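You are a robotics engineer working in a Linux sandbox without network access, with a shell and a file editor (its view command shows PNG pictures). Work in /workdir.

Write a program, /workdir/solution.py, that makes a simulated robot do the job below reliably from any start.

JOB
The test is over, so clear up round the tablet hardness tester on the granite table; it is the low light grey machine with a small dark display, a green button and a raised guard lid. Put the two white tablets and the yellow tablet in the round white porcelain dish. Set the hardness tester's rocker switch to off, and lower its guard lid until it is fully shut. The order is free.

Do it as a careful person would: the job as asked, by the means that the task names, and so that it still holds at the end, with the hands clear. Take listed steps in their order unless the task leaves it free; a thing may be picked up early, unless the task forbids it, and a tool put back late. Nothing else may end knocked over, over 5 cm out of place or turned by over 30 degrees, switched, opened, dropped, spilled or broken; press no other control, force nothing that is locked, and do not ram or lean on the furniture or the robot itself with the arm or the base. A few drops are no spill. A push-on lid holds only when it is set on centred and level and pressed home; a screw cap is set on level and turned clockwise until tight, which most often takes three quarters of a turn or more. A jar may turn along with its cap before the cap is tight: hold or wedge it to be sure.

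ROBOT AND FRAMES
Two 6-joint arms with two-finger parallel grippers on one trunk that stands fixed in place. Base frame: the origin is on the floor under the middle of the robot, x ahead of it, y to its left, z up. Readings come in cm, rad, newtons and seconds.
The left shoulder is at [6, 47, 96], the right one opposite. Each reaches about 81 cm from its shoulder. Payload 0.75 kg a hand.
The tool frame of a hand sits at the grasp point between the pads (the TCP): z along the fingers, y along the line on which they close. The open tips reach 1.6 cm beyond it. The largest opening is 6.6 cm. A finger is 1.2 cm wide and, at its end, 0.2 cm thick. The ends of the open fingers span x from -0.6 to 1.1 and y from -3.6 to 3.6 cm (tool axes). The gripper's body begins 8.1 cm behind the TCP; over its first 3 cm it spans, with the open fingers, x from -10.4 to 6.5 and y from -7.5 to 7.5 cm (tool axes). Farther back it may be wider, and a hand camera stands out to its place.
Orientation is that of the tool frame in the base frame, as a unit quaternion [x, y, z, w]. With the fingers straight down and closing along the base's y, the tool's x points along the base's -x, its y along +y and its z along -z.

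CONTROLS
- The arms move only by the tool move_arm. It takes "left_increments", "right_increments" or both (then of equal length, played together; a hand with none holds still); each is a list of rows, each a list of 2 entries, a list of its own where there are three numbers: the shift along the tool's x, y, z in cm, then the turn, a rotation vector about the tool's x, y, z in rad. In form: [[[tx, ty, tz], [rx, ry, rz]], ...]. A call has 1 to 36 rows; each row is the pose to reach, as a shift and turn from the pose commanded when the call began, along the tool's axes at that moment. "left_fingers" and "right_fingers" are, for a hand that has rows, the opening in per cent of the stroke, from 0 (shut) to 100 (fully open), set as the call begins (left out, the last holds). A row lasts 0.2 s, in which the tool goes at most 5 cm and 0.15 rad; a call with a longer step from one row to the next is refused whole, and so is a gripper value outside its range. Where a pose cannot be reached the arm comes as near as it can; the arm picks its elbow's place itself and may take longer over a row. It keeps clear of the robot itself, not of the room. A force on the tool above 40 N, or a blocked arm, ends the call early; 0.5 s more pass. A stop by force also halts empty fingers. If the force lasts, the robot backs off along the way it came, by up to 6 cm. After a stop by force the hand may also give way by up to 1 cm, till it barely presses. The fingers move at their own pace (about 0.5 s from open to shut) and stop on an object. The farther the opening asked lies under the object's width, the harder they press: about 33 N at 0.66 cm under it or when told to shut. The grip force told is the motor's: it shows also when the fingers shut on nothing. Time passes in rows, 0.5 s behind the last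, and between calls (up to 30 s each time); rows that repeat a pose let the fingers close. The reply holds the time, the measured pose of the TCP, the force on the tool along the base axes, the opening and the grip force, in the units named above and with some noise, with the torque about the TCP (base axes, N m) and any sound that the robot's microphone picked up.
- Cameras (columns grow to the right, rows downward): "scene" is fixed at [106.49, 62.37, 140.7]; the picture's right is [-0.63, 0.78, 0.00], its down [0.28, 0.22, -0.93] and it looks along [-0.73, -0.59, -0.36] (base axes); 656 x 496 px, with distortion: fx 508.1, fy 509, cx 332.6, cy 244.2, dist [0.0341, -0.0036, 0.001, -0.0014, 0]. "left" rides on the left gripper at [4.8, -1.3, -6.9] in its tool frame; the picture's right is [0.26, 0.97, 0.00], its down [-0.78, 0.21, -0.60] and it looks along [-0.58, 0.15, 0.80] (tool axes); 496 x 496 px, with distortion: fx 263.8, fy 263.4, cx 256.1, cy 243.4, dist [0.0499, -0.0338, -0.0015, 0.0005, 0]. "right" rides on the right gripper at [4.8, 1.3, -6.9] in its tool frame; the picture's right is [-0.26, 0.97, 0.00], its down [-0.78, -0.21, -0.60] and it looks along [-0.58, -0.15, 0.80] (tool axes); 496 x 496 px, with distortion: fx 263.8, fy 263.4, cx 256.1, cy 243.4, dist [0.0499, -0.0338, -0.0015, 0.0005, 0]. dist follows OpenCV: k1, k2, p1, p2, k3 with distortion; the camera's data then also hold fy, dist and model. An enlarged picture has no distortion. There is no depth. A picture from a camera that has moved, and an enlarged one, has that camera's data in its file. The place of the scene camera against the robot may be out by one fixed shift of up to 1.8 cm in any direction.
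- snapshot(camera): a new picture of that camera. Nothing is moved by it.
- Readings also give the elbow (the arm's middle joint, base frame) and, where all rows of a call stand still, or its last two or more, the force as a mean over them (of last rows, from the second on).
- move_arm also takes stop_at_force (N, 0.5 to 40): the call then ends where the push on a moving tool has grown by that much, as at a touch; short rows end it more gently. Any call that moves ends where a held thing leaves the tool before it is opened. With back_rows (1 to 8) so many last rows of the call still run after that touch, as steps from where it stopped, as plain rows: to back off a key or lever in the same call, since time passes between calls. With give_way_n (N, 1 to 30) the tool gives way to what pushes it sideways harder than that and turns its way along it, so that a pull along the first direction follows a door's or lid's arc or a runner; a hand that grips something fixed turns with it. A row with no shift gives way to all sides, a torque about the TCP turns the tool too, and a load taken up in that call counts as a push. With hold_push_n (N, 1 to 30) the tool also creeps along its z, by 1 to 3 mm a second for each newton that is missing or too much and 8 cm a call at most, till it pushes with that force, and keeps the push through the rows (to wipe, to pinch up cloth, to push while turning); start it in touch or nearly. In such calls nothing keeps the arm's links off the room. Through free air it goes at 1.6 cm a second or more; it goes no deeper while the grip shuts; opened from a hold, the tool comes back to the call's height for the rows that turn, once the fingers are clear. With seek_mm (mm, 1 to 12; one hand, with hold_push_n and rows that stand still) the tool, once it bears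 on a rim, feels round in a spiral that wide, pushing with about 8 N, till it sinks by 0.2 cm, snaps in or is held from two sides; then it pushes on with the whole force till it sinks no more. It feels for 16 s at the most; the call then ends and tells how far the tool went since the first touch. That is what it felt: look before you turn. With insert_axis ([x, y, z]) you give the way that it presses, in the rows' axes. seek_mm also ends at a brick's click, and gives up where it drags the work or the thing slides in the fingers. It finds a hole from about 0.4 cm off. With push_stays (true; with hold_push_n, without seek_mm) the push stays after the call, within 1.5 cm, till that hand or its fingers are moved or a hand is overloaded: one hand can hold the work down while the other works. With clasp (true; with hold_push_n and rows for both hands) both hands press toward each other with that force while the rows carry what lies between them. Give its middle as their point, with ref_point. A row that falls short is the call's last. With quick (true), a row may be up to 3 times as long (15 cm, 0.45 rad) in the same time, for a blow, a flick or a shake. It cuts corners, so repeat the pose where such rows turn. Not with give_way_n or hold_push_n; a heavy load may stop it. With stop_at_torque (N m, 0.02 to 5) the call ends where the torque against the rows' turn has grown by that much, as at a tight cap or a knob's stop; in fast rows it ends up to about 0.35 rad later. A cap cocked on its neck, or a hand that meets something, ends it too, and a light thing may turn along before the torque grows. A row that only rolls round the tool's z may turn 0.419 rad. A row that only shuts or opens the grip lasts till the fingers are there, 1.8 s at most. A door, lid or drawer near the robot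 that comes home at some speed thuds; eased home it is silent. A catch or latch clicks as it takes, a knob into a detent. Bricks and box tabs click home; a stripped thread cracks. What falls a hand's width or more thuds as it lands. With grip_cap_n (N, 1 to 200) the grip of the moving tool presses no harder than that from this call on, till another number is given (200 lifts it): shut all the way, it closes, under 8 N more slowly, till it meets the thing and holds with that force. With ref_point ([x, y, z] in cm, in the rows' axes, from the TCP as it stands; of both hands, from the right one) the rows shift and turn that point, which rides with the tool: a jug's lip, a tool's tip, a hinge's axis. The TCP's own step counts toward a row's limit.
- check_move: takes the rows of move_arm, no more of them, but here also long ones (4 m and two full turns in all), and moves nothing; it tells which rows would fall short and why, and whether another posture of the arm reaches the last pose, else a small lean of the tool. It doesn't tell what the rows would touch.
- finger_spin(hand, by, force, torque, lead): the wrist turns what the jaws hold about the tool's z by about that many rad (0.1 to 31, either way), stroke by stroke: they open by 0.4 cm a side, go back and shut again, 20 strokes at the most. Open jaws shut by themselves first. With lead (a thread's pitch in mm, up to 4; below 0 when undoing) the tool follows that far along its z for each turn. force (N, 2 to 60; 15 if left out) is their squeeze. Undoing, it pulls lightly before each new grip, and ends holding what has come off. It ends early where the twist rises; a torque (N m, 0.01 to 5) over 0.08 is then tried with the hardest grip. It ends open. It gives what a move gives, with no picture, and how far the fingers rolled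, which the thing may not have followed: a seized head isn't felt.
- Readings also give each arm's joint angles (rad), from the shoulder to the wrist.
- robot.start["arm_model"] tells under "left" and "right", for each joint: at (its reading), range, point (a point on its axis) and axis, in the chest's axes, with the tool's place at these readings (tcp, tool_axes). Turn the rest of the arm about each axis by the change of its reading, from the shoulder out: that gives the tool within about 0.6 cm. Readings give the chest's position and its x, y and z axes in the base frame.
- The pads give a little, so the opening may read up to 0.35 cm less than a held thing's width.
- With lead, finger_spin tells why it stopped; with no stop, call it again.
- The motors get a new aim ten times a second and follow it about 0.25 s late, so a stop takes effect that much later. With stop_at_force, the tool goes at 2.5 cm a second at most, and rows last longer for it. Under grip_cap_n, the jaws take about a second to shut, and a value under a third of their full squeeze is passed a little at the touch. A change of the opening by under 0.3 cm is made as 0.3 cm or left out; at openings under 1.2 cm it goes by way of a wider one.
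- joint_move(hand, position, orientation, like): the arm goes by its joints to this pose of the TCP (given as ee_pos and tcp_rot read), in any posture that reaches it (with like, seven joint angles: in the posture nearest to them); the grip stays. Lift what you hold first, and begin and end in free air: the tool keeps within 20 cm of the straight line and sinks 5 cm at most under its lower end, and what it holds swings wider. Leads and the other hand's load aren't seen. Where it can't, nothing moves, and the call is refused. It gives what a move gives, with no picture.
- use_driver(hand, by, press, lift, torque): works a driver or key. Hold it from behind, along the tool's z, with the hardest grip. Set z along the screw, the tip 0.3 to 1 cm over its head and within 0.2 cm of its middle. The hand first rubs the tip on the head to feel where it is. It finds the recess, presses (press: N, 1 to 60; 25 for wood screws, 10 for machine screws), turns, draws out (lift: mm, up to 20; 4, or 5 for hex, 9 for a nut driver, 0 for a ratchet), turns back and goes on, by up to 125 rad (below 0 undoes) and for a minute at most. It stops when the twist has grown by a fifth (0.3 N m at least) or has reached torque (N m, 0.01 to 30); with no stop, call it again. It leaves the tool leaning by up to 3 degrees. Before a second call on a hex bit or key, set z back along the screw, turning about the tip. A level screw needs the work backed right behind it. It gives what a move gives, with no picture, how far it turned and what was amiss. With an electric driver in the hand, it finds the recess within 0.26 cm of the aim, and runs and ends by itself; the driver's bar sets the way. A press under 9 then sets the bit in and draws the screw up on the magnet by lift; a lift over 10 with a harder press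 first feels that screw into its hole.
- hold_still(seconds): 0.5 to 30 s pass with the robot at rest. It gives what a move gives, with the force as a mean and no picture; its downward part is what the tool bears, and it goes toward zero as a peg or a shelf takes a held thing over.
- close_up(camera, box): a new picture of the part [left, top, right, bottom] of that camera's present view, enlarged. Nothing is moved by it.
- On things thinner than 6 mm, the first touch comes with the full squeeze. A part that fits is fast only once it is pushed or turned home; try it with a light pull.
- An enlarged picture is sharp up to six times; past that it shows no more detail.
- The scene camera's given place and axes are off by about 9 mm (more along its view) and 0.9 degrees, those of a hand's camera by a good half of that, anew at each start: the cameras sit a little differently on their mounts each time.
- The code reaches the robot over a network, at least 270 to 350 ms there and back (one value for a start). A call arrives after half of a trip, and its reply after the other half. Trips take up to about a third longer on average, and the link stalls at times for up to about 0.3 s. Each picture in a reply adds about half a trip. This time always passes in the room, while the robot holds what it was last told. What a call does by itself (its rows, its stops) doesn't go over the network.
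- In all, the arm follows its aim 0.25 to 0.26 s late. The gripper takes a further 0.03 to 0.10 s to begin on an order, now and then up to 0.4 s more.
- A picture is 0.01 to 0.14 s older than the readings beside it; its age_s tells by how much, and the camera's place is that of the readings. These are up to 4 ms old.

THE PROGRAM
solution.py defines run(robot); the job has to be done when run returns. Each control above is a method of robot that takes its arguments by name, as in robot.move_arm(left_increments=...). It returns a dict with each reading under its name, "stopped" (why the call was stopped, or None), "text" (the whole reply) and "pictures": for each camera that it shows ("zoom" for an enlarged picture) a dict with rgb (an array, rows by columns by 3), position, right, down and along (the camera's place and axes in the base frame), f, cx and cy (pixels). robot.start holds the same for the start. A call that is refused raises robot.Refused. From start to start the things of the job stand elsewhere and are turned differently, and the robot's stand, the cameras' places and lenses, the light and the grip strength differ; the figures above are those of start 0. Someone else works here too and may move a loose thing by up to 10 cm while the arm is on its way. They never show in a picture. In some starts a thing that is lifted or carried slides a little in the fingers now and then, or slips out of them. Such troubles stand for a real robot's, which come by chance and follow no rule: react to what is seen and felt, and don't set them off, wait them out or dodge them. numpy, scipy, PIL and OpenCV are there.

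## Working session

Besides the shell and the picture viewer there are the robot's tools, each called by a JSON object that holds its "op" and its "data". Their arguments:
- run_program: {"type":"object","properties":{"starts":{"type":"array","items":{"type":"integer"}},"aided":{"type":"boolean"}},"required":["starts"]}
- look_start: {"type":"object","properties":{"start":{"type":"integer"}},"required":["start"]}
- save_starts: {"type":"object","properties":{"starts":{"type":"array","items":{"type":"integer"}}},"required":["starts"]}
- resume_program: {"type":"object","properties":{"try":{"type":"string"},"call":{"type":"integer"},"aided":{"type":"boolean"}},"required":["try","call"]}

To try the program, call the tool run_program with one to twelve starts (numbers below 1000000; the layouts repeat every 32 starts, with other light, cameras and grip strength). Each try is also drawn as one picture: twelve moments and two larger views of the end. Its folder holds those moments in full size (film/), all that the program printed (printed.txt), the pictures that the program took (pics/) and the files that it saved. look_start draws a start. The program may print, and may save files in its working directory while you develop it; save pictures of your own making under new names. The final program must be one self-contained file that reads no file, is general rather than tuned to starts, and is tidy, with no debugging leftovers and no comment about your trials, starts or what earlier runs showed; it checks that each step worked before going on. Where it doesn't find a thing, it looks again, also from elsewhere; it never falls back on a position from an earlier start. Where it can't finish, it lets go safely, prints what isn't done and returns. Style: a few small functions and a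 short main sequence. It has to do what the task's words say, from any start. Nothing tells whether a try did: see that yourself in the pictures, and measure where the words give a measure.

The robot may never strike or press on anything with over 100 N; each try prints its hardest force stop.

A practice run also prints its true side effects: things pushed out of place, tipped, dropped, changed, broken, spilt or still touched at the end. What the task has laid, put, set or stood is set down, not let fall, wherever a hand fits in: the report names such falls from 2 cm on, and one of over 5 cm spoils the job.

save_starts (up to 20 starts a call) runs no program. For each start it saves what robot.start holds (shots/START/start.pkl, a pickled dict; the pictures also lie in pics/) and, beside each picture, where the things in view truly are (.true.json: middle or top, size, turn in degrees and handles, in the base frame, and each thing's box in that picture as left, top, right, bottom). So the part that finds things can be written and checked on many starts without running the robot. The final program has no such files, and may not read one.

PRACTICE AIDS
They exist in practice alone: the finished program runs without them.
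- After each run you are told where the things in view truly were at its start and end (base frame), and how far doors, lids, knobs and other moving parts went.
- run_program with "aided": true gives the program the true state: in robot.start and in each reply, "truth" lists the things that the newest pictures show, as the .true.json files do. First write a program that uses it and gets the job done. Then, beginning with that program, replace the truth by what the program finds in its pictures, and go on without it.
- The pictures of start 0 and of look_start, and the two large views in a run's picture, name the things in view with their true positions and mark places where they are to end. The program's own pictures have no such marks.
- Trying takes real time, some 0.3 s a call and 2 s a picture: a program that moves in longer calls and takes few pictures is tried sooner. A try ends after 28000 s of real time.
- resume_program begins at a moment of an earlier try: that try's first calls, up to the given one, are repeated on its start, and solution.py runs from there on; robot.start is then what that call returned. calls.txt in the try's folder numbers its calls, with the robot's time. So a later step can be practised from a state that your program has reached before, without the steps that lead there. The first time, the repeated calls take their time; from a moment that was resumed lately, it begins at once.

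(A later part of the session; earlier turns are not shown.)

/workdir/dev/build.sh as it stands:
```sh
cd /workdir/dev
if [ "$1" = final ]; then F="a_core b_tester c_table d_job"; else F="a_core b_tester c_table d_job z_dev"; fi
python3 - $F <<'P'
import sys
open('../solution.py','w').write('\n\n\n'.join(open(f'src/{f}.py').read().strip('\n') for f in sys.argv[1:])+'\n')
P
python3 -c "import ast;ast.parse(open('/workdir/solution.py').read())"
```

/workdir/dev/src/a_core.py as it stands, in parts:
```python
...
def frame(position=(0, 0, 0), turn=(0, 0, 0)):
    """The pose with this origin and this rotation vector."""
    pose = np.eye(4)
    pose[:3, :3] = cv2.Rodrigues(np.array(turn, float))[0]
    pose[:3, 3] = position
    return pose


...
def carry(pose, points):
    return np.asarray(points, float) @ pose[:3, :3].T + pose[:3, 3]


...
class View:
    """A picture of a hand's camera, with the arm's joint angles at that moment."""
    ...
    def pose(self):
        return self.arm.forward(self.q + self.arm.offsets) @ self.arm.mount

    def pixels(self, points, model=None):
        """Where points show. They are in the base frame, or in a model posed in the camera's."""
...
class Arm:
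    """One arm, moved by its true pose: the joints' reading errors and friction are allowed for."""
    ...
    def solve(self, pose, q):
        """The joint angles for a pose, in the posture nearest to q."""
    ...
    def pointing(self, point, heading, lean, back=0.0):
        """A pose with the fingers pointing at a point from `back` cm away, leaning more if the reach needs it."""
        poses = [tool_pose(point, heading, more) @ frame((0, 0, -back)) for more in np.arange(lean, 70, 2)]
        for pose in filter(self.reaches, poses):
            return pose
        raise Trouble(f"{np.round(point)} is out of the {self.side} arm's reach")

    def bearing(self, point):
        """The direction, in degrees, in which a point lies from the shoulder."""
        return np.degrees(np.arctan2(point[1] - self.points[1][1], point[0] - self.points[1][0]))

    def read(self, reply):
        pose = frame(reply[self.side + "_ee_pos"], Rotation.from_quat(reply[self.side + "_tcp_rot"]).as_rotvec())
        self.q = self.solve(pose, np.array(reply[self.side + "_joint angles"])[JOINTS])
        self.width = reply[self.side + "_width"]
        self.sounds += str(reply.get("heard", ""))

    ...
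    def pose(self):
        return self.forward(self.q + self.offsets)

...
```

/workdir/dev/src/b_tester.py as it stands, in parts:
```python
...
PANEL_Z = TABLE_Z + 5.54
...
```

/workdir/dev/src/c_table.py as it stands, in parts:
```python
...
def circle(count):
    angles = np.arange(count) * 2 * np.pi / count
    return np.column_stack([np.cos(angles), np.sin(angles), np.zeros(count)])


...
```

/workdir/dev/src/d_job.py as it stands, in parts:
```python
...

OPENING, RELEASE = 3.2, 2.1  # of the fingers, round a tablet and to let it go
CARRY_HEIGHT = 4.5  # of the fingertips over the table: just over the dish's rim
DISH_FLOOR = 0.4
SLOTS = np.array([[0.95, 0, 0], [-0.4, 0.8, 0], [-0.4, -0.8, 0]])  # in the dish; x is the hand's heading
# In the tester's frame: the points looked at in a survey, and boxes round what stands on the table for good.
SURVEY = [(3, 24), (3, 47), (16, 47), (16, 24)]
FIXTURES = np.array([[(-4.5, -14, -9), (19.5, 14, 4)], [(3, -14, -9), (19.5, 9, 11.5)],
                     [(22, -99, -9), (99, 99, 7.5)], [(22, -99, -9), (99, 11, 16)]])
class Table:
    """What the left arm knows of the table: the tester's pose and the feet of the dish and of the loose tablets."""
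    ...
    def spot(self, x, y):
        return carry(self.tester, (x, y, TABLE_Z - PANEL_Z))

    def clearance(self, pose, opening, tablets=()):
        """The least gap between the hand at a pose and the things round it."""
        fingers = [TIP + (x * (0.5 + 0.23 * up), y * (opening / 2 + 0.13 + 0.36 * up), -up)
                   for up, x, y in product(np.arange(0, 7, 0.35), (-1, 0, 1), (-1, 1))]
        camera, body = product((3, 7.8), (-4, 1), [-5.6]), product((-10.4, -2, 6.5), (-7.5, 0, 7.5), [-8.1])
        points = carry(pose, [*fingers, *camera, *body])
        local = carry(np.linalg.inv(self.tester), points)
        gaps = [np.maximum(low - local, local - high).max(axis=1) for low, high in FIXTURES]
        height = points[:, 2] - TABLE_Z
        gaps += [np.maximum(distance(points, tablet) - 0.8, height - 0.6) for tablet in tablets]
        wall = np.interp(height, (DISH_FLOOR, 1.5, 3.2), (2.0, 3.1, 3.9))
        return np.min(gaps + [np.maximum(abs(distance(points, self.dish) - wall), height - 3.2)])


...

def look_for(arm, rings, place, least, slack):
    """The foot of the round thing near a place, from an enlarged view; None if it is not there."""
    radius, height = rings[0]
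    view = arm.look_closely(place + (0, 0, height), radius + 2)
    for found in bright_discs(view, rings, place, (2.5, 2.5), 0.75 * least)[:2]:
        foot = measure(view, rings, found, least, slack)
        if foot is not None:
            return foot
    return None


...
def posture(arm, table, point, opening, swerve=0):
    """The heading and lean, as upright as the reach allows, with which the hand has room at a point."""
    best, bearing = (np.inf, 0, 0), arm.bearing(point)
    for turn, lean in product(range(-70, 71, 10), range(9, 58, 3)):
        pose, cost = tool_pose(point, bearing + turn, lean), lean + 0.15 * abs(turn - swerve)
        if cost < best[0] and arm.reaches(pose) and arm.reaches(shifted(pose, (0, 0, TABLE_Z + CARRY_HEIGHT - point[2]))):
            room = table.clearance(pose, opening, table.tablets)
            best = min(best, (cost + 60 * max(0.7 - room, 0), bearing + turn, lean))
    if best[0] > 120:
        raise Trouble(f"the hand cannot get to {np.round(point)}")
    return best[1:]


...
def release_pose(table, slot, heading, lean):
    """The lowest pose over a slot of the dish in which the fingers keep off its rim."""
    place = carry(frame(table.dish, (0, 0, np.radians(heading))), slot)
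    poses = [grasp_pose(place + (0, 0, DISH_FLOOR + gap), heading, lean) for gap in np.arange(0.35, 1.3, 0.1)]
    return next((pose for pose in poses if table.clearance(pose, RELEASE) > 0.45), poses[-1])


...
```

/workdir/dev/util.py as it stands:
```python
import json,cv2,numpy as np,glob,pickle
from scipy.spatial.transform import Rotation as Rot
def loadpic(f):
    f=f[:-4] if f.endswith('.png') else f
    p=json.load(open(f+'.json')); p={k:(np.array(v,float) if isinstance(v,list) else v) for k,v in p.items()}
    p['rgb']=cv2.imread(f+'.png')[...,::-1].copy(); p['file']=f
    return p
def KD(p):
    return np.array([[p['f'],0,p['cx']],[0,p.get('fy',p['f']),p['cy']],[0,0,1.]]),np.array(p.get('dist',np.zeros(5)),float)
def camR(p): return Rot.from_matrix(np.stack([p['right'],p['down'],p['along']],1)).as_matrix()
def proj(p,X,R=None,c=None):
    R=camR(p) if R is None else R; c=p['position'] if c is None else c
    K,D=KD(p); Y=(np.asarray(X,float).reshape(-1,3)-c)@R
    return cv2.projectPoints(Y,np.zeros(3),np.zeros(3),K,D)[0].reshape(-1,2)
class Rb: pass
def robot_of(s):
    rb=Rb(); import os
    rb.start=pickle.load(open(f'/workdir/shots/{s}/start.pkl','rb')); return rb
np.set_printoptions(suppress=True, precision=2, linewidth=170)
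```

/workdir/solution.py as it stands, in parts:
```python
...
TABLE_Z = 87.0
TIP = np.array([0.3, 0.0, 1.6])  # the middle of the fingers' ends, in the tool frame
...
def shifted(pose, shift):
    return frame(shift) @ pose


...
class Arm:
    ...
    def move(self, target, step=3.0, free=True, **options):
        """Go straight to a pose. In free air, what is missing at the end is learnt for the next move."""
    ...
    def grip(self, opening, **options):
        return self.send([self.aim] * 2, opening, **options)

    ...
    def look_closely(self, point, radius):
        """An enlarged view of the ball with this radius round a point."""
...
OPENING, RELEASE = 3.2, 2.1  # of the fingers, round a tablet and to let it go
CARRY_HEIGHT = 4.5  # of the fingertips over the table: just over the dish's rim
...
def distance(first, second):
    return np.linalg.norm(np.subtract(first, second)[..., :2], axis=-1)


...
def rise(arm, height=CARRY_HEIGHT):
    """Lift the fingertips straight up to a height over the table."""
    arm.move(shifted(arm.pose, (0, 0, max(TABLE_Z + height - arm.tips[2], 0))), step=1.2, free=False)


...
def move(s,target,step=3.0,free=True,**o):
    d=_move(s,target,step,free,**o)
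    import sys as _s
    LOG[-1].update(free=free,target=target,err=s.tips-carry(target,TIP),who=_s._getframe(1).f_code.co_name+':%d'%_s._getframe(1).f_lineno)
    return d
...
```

View /workdir/dev/m0.png

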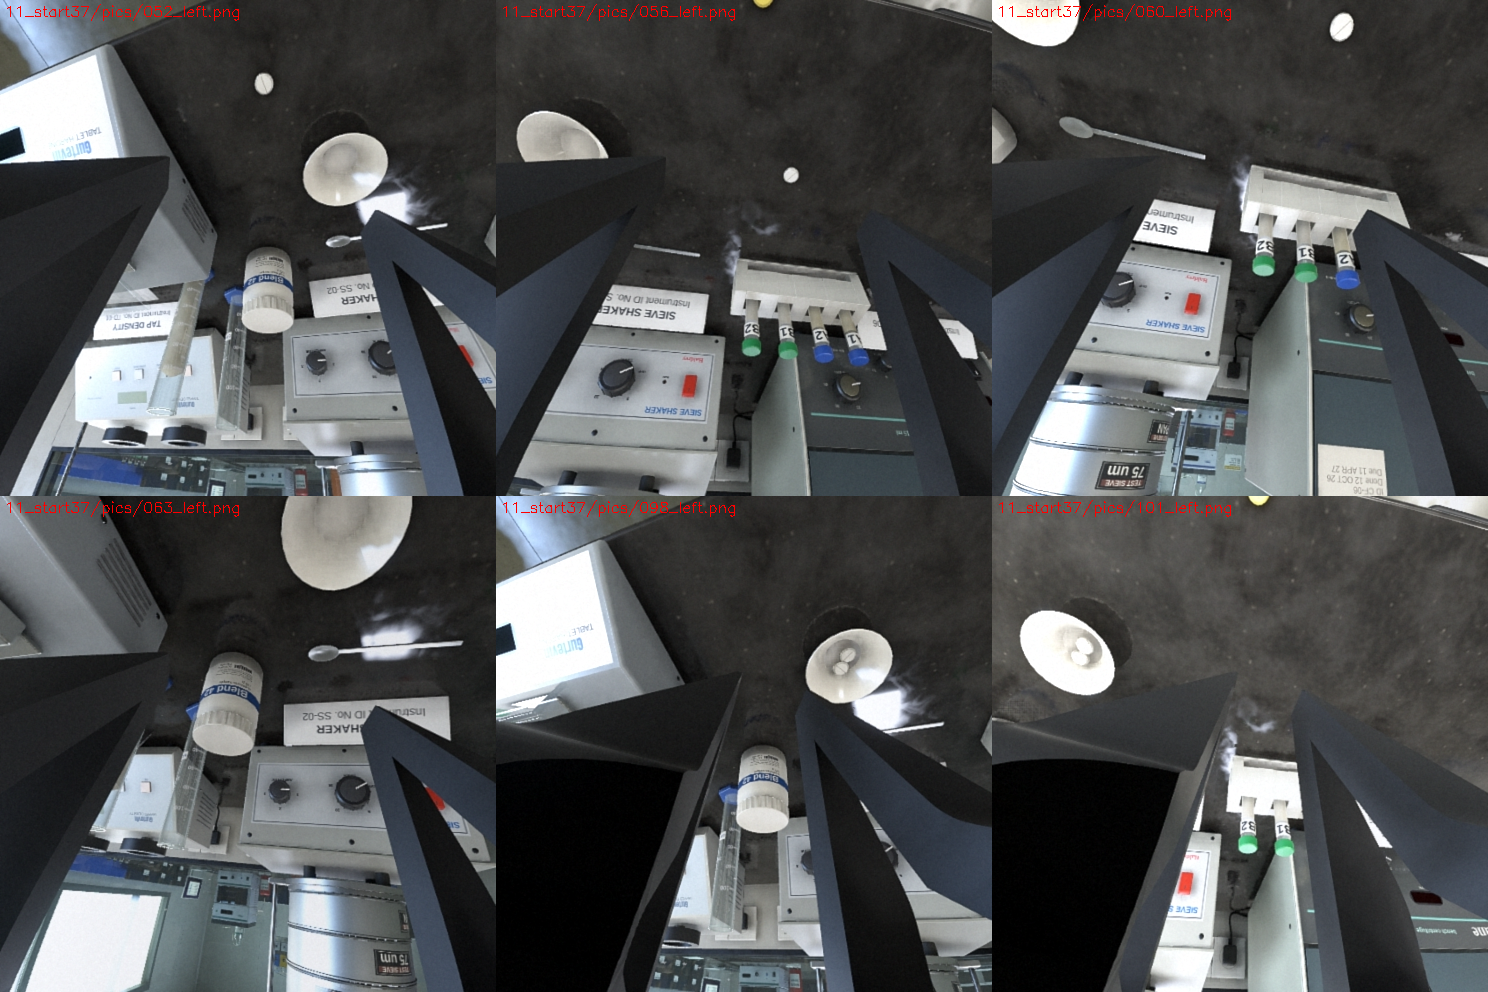

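```bash
cd /workdir/dev; cat > t14.py <<'E'
import sys
for f in 'a_core b_tester c_table d_job'.split(): exec(open(f'src/{f}.py').read())
from util import *
rb=robot_of(5); A=Arm(rb,'left'); v=View(rb.start['pictures']['left'],A)
def cover(S,origin,swerve,back=20):
    tb=Table(frame((*origin,PANEL_Z))); X,Y=np.meshgrid(np.arange(-3.5,24,1.5),np.arange(14,68,1.5),indexing='ij')
    P=np.stack([X+origin[0],Y+origin[1],0*X+87.3],-1); n=np.zeros(X.shape,int); ls=[]
    for s in S:
        p=tb.spot(*s)
        try: pose=A.pointing(p,A.bearing(p)+swerve,2,back=back)
        except Trouble: ls.append(None); continue
        v.q=A.solve(pose,A.rest); ok=np.ones(X.shape,bool); ls.append(int(np.degrees(np.arccos(-pose[2,2]))))
        for w in circle(6)*1.5:
            u=v.pixels(P+w); ok&=(u[...,0]>3)&(u[...,0]<492)&(u[...,1]>3)&(u[...,1]<165)
        d=P-v.pose[:3,3]; d/=np.linalg.norm(d,axis=-1,keepdims=True); g=np.array([np.cos(.17),np.sin(.17),-1])/2**.5
        n+=ok&(d@g<np.cos(np.radians(11)))
    D=np.linalg.norm(P[...,:2]-(6,47),axis=-1)
    return [''.join((str(k) if k else '.') if dd<76 else ' ' for k,dd in zip(r,dr)) for r,dr in zip(n,D)],ls
S=eval(sys.argv[1]); sw=int(sys.argv[2])
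R=[cover(S,o,sw) for o in[(47.47,-5),(52.47,-10),(52.47,-20)]]
for r in zip(*[x[0] for x in R]): print(' | '.join(r))
print([x[1] for x in R])
E
python3 t14.py "[(3,24),(3,47),(16,47),(16,24)]" 0 | head -4;  python3 t14.py "[(-1,26),(-1,52),(8,50),(8,26),(16,30),(16,52)]" 0
```

```text
111111....................11111111.. | 1111111........................111.. | 11111111.1111111111.................
111111111..........1111111111111111. | 1111111112...111111111111111111111.. | 111111112211111111111111111.........
111111111112211111111111111111111111 | 11111111122221111111111111111111111. | 1111111122221111111111111111111111..
111111111222222211111111111111111111 | 111111112222222211111111111111111111 | 11111112222222111111111111111111111.
1111111111111111.1111111111111111111 | 111111111111222211111111111111111111 | 211111111112221111111111111111111111
111111111111222222211111111111111111 | 111111111111222222211111111111111111 | 222111111112222211111111111111111111
211111111111222222222111111111112222 | 222111111111222222221111111111111111 | 222222111122222222111111111111111111
111222111111222222222111111122221111 | 112222211112222222221111111111222221 | 111222221222222222221111111111111111
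111111222211222222222112222211111111 | 111112222212222222222112222221111111 | 111112222222222233332222222222111111
111111111223332222233222111111111111 | 111111112223333333333221111111111111 | 111111122233332222221111111111111122
111111111112234444433211111111111111 | 111111111124444443322111111111111111 | 221111111233333211121111111111111111
111111111113333343332211111111111222 | 111111111122223333332111111111111111 | 222222111222332222211111111111111111
221111111113332222233211111112222222 | 222222111122222223332211111111122222 |  22222223322222222221111111111111111
222222222232222222222111112222221111 | 222222222233322222222211122222222222 |   2222233333332111111111222222222222
111122222233333333333222222111111111 | 112222222333333333334322222222111111 |    222333333343333222222222222222222
111111111233333333444421111111111111 | 111111123333323334444322111111111111 |     12222222332222222211111111112222
111111111222224444433321111111111111 | 111111112222333333333321111111111111 |       111223322221111211111111111111
111111111222333222233321111111111111 | 111111122222222111123321111111111111 |        11122322211111111111111111111
1111111112112222222222221111111111.. |   1111111112221111111321111111111111 |         122222221111111111111.111111
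1111111111112222222222221111111..... |    111111112221111111222111...111... |           22222211111111111.....1111
111111111112221111122222211......... |      111112222111111112211.......... |             222111111111111......1..
...........111111111222211.......... |        ..1222211111111221........... |               22111111..............
..........11111111111............... |          11111111111................ |                 ....................
[[1, 1, 4, 11, 20, 14], [11, 1, 11, 20, 27, 20], [20, 1, 14, 27, 32, 22]]
```

```bash
cd /workdir/dev; sed -i 's/SURVEY = \[(3, 24), (3, 47), (16, 47), (16, 24)\]/SURVEY = [(-1, 26), (-1, 50), (8, 50), (8, 26), (16, 28), (16, 50)]/' src/d_job.py; cat > t15.py <<'E'
import sys,glob,pickle
for f in 'a_core b_tester c_table d_job'.split(): exec(open(f'src/{f}.py').read())
from util import *
mx={}
for f in sorted(sum([glob.glob(f'/workdir/runs/{p}*/log.pkl') for p in sys.argv[1:]],[])):
    L=pickle.load(open(f,'rb')); out=[]; last=None; rel=None
    for i,l in enumerate(L):
        w=l.get('who','').split(':')[0]
        if l['call']=='move_arm':
            F=np.linalg.norm(l['reply'][l['side']+'_force']); mx[w]=max(mx.get(w,0),round(F))
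        if w=='set_down' and not l['free']: rel=l
        if l['call']=='close_up':
            for k,p,x,m in l.get('meas',[]):
                if k==1 and x is not None:
                    if rel is not None:
                        z=rel['target'][:3,2]; h=np.arctan2(z[1],z[0]); R=frame(turn=(0,0,-h))
                        out.append('l%2d at%s mv%s'%(np.degrees(np.arccos(-z[2])),carry(R,rel['tips']-last).round(1),carry(R,x-last)[:2].round(1))); rel=None
                    last=x
    print(f.split('/')[3][4:],*out)
print(mx)
E
python3 t15.py 011
```

```text
start34 l 9 at[1.1 0.1 0.9] mv[0.1 0.1] l 9 at[-0.3  0.8  1. ] mv[-0.1  0.4] l 9 at[-0.4 -0.6  1.2] mv[-0.1  0.1]
start35 l 9 at[ 1.1 -0.1  1.9] mv[-0.  0.] l 9 at[-0.4  0.9  1.1] mv[-0.2  0.4] l 9 at[-0.6 -1.   1.2] mv[-0.2  0.1]
start36 l 9 at[ 1.  -0.   0.9] mv[ 0.4 -0.2] l 9 at[-0.4  0.9  1.3] mv[-0.1  0.2] l 9 at[-0.4 -0.9  1.2] mv[-0.  -0.4]
start37 l 9 at[1.  0.2 0.7] mv[0.2 0.1] l 9 at[-0.3  0.8  1.1] mv[-0.1  0.1]
start38 l27 at[ 1.2 -0.1  0.8] mv[0.  0.1] l27 at[-0.2  0.7  1.2] mv[-0.5  0.4] l27 at[-0.2 -0.8  1.4] mv[-0.3 -0.1]
start39 l 9 at[1.1 0.  1.8] mv[-0. -0.] l 9 at[-0.3  0.8  0.8] mv[-0.2  0.4] l 9 at[-0.3 -0.9  1.2] mv[-0.3 -0. ]
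start40 l11 at[0.9 0.2 1.7] mv[-0.  0.] l11 at[-0.2  0.8  0.9] mv[-0.1  0.3] l11 at[-0.2 -0.9  1.2] mv[-0.3 -0.3]
start41 l 9 at[0.9 0.  0.9] mv[ 0. -0.] l 9 at[-0.5  0.8  1. ] mv[-0.3  0.6] l 9 at[-0.3 -0.7  1.2] mv[-0.1 -0.2]
{'find_tester': 14, 'calibrate': 27, 'line_up': 29, 'press_till_click': 32, '<genexpr>': 29, 'shut_lid': 23, 'withdraw': 16, 'survey': 32, 'pick_up': 28, '': 17, 'rise': 30, 'put_in_dish': 28, 'set_down': 31}
```

```bash
cd /workdir/dev; sh build.sh; cat >> ../solution.py <<'E'
def rep(arm,tag):
    arm.look_closely(arm.tips,4.5); r=arm.robot.last
    d=[np.array(t['centre']) for t in r['truth'] if 'dish' in t['name']]
    print(tag,'tips',arm.tips,'dish',d[0] if d else None,[np.array(t['centre'])-d[0] for t in r['truth'] if t['name']=='tablet' and d and distance(t['centre'],d[0])<4])
def set_down(arm, pose):
    above = shifted(pose, (0, 0, TABLE_Z + CARRY_HEIGHT - carry(pose, TIP)[2]))
    arm.move(above, step=1.2); rep(arm,'above'); arm.move(pose, step=0.7, free=False); rep(arm,'down ')
    arm.grip(RELEASE); rep(arm,'open ')
    rise(arm, CARRY_HEIGHT + 1); rep(arm,'up   ')
    return True
def switch_off(*a): return True
E
```

```text
(no output)
```

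{"op": "run_program", "data": {"starts": [41], "aided": true}}

```text
start 41: the program ran to its end; ended at 198 s after 119 calls; force stops 0; side effects: none; picture: runs/012_start41/film.png
truly, at the start (base frame, cm): tablet middle [59.9, 24.9, 87.3], turned -140.0 degrees; evaporating dish middle [48.5, 20.3, 88.6], turned -162.0 degrees; tablet middle [56.9, 33.5, 87.3], turned -168.0 degrees; tablet middle [54.6, 43.7, 87.3], turned 85.0 degrees; hardness tester power switch middle [47.6, -15.0, 93.0], turned to 7.0 degrees (shut -7.0, open 7.0); hardness tester guard lid middle [59.4, -3.9, 107.1], turned to 59.7 degrees (shut 0.0, open 100.0)
truly, at the end (base frame, cm): tablet middle [48.7, 21.6, 87.7], turned -168.0 degrees; evaporating dish middle [48.6, 20.5, 88.6], turned -163.0 degrees; tablet middle [49.1, 19.7, 87.7], turned 177.0 degrees; tablet middle [47.7, 20.3, 88.0], turned 51.0 degrees; hardness tester power switch middle [47.6, -15.0, 93.0], turned to 7.0 degrees (shut -7.0, open 7.0); hardness tester guard lid middle [55.4, -3.9, 99.8], turned to -0.0 degrees (shut 0.0, open 100.0)
truly, parts that move: hardness tester power switch turns from -7 (shut) to 7 (open) degrees: 7 at the start, 7 to 7 on the way, 7 at the end; hardness tester guard lid turns from 0 (shut) to 100 (open) degrees: 59.7 at the start, -0 to 59.7 on the way, -0 at the end; hardness tester test button slides from 0 (shut) to 2 (open) mm: -0 at the start, -0 to -0 on the way, -0 at the end; hardness tester jaw slides from 0 (shut) to 40 (open) mm: 0 at the start, 0 to 0 on the way, 0 at the end; centrifuge speed knob turns from 0 (shut) to 210 (open) degrees: 0 at the start, 0 to 0 on the way, 0 at the end; sieve shaker power switch turns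 from -7 (shut) to 7 (open) degrees: -7 at the start, -7 to -7 on the way, -7 at the end; sieve shaker timer knob turns from 0 (shut) to 240 (open) degrees: 0 at the start, 0 to 0 on the way, 0 at the end; sieve shaker amplitude knob turns from 0 (shut) to 180 (open) degrees: 0 at the start, 0 to 0 on the way, 0 at the end
above tips [49.77 19.52 91.67] dish [48.5 20.3 88.6] [array([ 1.4, -0.7,  3.4])]
down  tips [49.34 19.75 87.52] dish [48.5 20.3 88.6] [array([ 0.9, -0.4, -0.8])]
open  tips [49.33 19.73 87.48] dish [48.5 20.3 88.6] [array([ 0.9, -0.4, -0.9])]
up    tips [49.34 19.69 92.96] dish [48.5 20.3 88.6] [array([ 0.9, -0.4, -0.9])]
above tips [48.75 21.08 91.56] dish [48.5 20.3 88.6] [array([-0.1,  1.1,  3.2]), array([ 0.9, -0.4, -0.9])]
down  tips [48.85 20.94 87.8 ] dish [48.5 20.3 88.6] [array([ 0. ,  1. , -0.6]), array([ 0.9, -0.4, -0.9])]
open  tips [48.77 20.81 87.83] dish [48.6 20.6 88.6] [array([-0.1,  0.8, -0.9]), array([ 0.6, -0.9, -0.9])]
up    tips [48.89 20.66 92.49] dish [48.6 20.6 88.6] [array([-0.1,  0.8, -0.9]), array([ 0.6, -0.9, -0.9])]
above tips [48.11 20.02 91.75] dish [48.6 20.6 88.6] [array([-0.1,  0.8, -0.9]), array([ 0.6, -0.9, -0.9]), array([-0.7, -0.3,  3.4])]
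down  tips [48.18 20.07 88.  ] dish [48.6 20.6 88.6] [array([ 0. ,  0.7, -0.9]), array([ 0.6, -0.9, -0.9]), array([-0.7, -0.3, -0.3])]
open  tips [48.18 20.05 88.02] dish [48.6 20.5 88.6] [array([ 0.1,  1.1, -0.9]), array([ 0.5, -0.8, -0.9]), array([-0.9, -0.2, -0.6])]
up    tips [48.39 20.09 92.58] dish [48.6 20.5 88.6] [array([ 0.1,  1.1, -0.9]), array([ 0.5, -0.8, -0.9]), array([-0.9, -0.2, -0.6])]
Done.
```

```bash
cd /workdir/dev; python3 - <<'E'
s=open('src/d_job.py').read()
s=s.replace("OPENING, RELEASE = 3.2, 2.1","OPENING, RELEASE = 3.2, 1.95")
s=s.replace("SLOTS = np.array([[0.95, 0, 0], [-0.4, 0.8, 0], [-0.4, -0.8, 0]])","SLOTS = np.array([[1.0, 0, 0], [-0.5, 0.85, 0], [-0.5, -0.85, 0]])")
a=s.index("    def clearance("); b=s.index("def look_for(")
s=s[:a]+'''    def dish_gap(self, points):
        """The least gap between points and the dish's wall, inside or outside."""
        height = points[:, 2] - TABLE_Z
        wall = np.interp(height, (DISH_FLOOR, DISH_TOP), (1.8, 3.9))
        return np.maximum(abs(distance(points, self.dish) - wall), height - DISH_TOP).min()

    def gap(self, points):
        """The least gap between points and all that stands on the table."""
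        local = carry(np.linalg.inv(self.tester), points)
        gaps = [np.maximum(low - local, local - high).max(axis=1).min() for low, high in FIXTURES]
        gaps += [np.maximum(distance(points, foot) - 0.8, points[:, 2] - foot[2] - 0.6).min() for foot in self.tablets]
        return min(*gaps, self.dish_gap(points))


def hand_points(pose, opening):
    """Points on the outside of the fingers, the camera and the gripper's body."""
    fingers = [TIP + (x * (0.5 + 0.23 * up), y * (opening / 2 + 0.13 + 0.36 * up), -up)
               for up, x, y in product(np.arange(0, 7, 0.25), (-1, 0, 1), (-1, 1))]
    camera, body = product((3, 7.8), (-4, 1), [-5.6]), product((-10.4, -2, 6.5), (-7.5, 0, 7.5), [-8.1])
    return carry(pose, [*fingers, *camera, *body])


def distance(first, second):
    return np.linalg.norm(np.subtract(first, second)[..., :2], axis=-1)


'''+s[b:]
s=s.replace("DISH_FLOOR = 0.4","DISH_FLOOR, DISH_TOP = 0.4, 3.2")
s=s.replace("room = table.clearance(pose, opening, table.tablets)","room = table.gap(hand_points(pose, opening))")
s=s.replace("for gap in np.arange(0.35, 1.3, 0.1)]","for gap in np.arange(0.2, 1.2, 0.1)]")
s=s.replace("if table.clearance(pose, RELEASE) > 0.45)","if table.dish_gap(hand_points(pose, RELEASE)) > 0.22)")
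open('src/d_job.py','w').write(s)
E
sh build.sh
```

```text
(no output)
```

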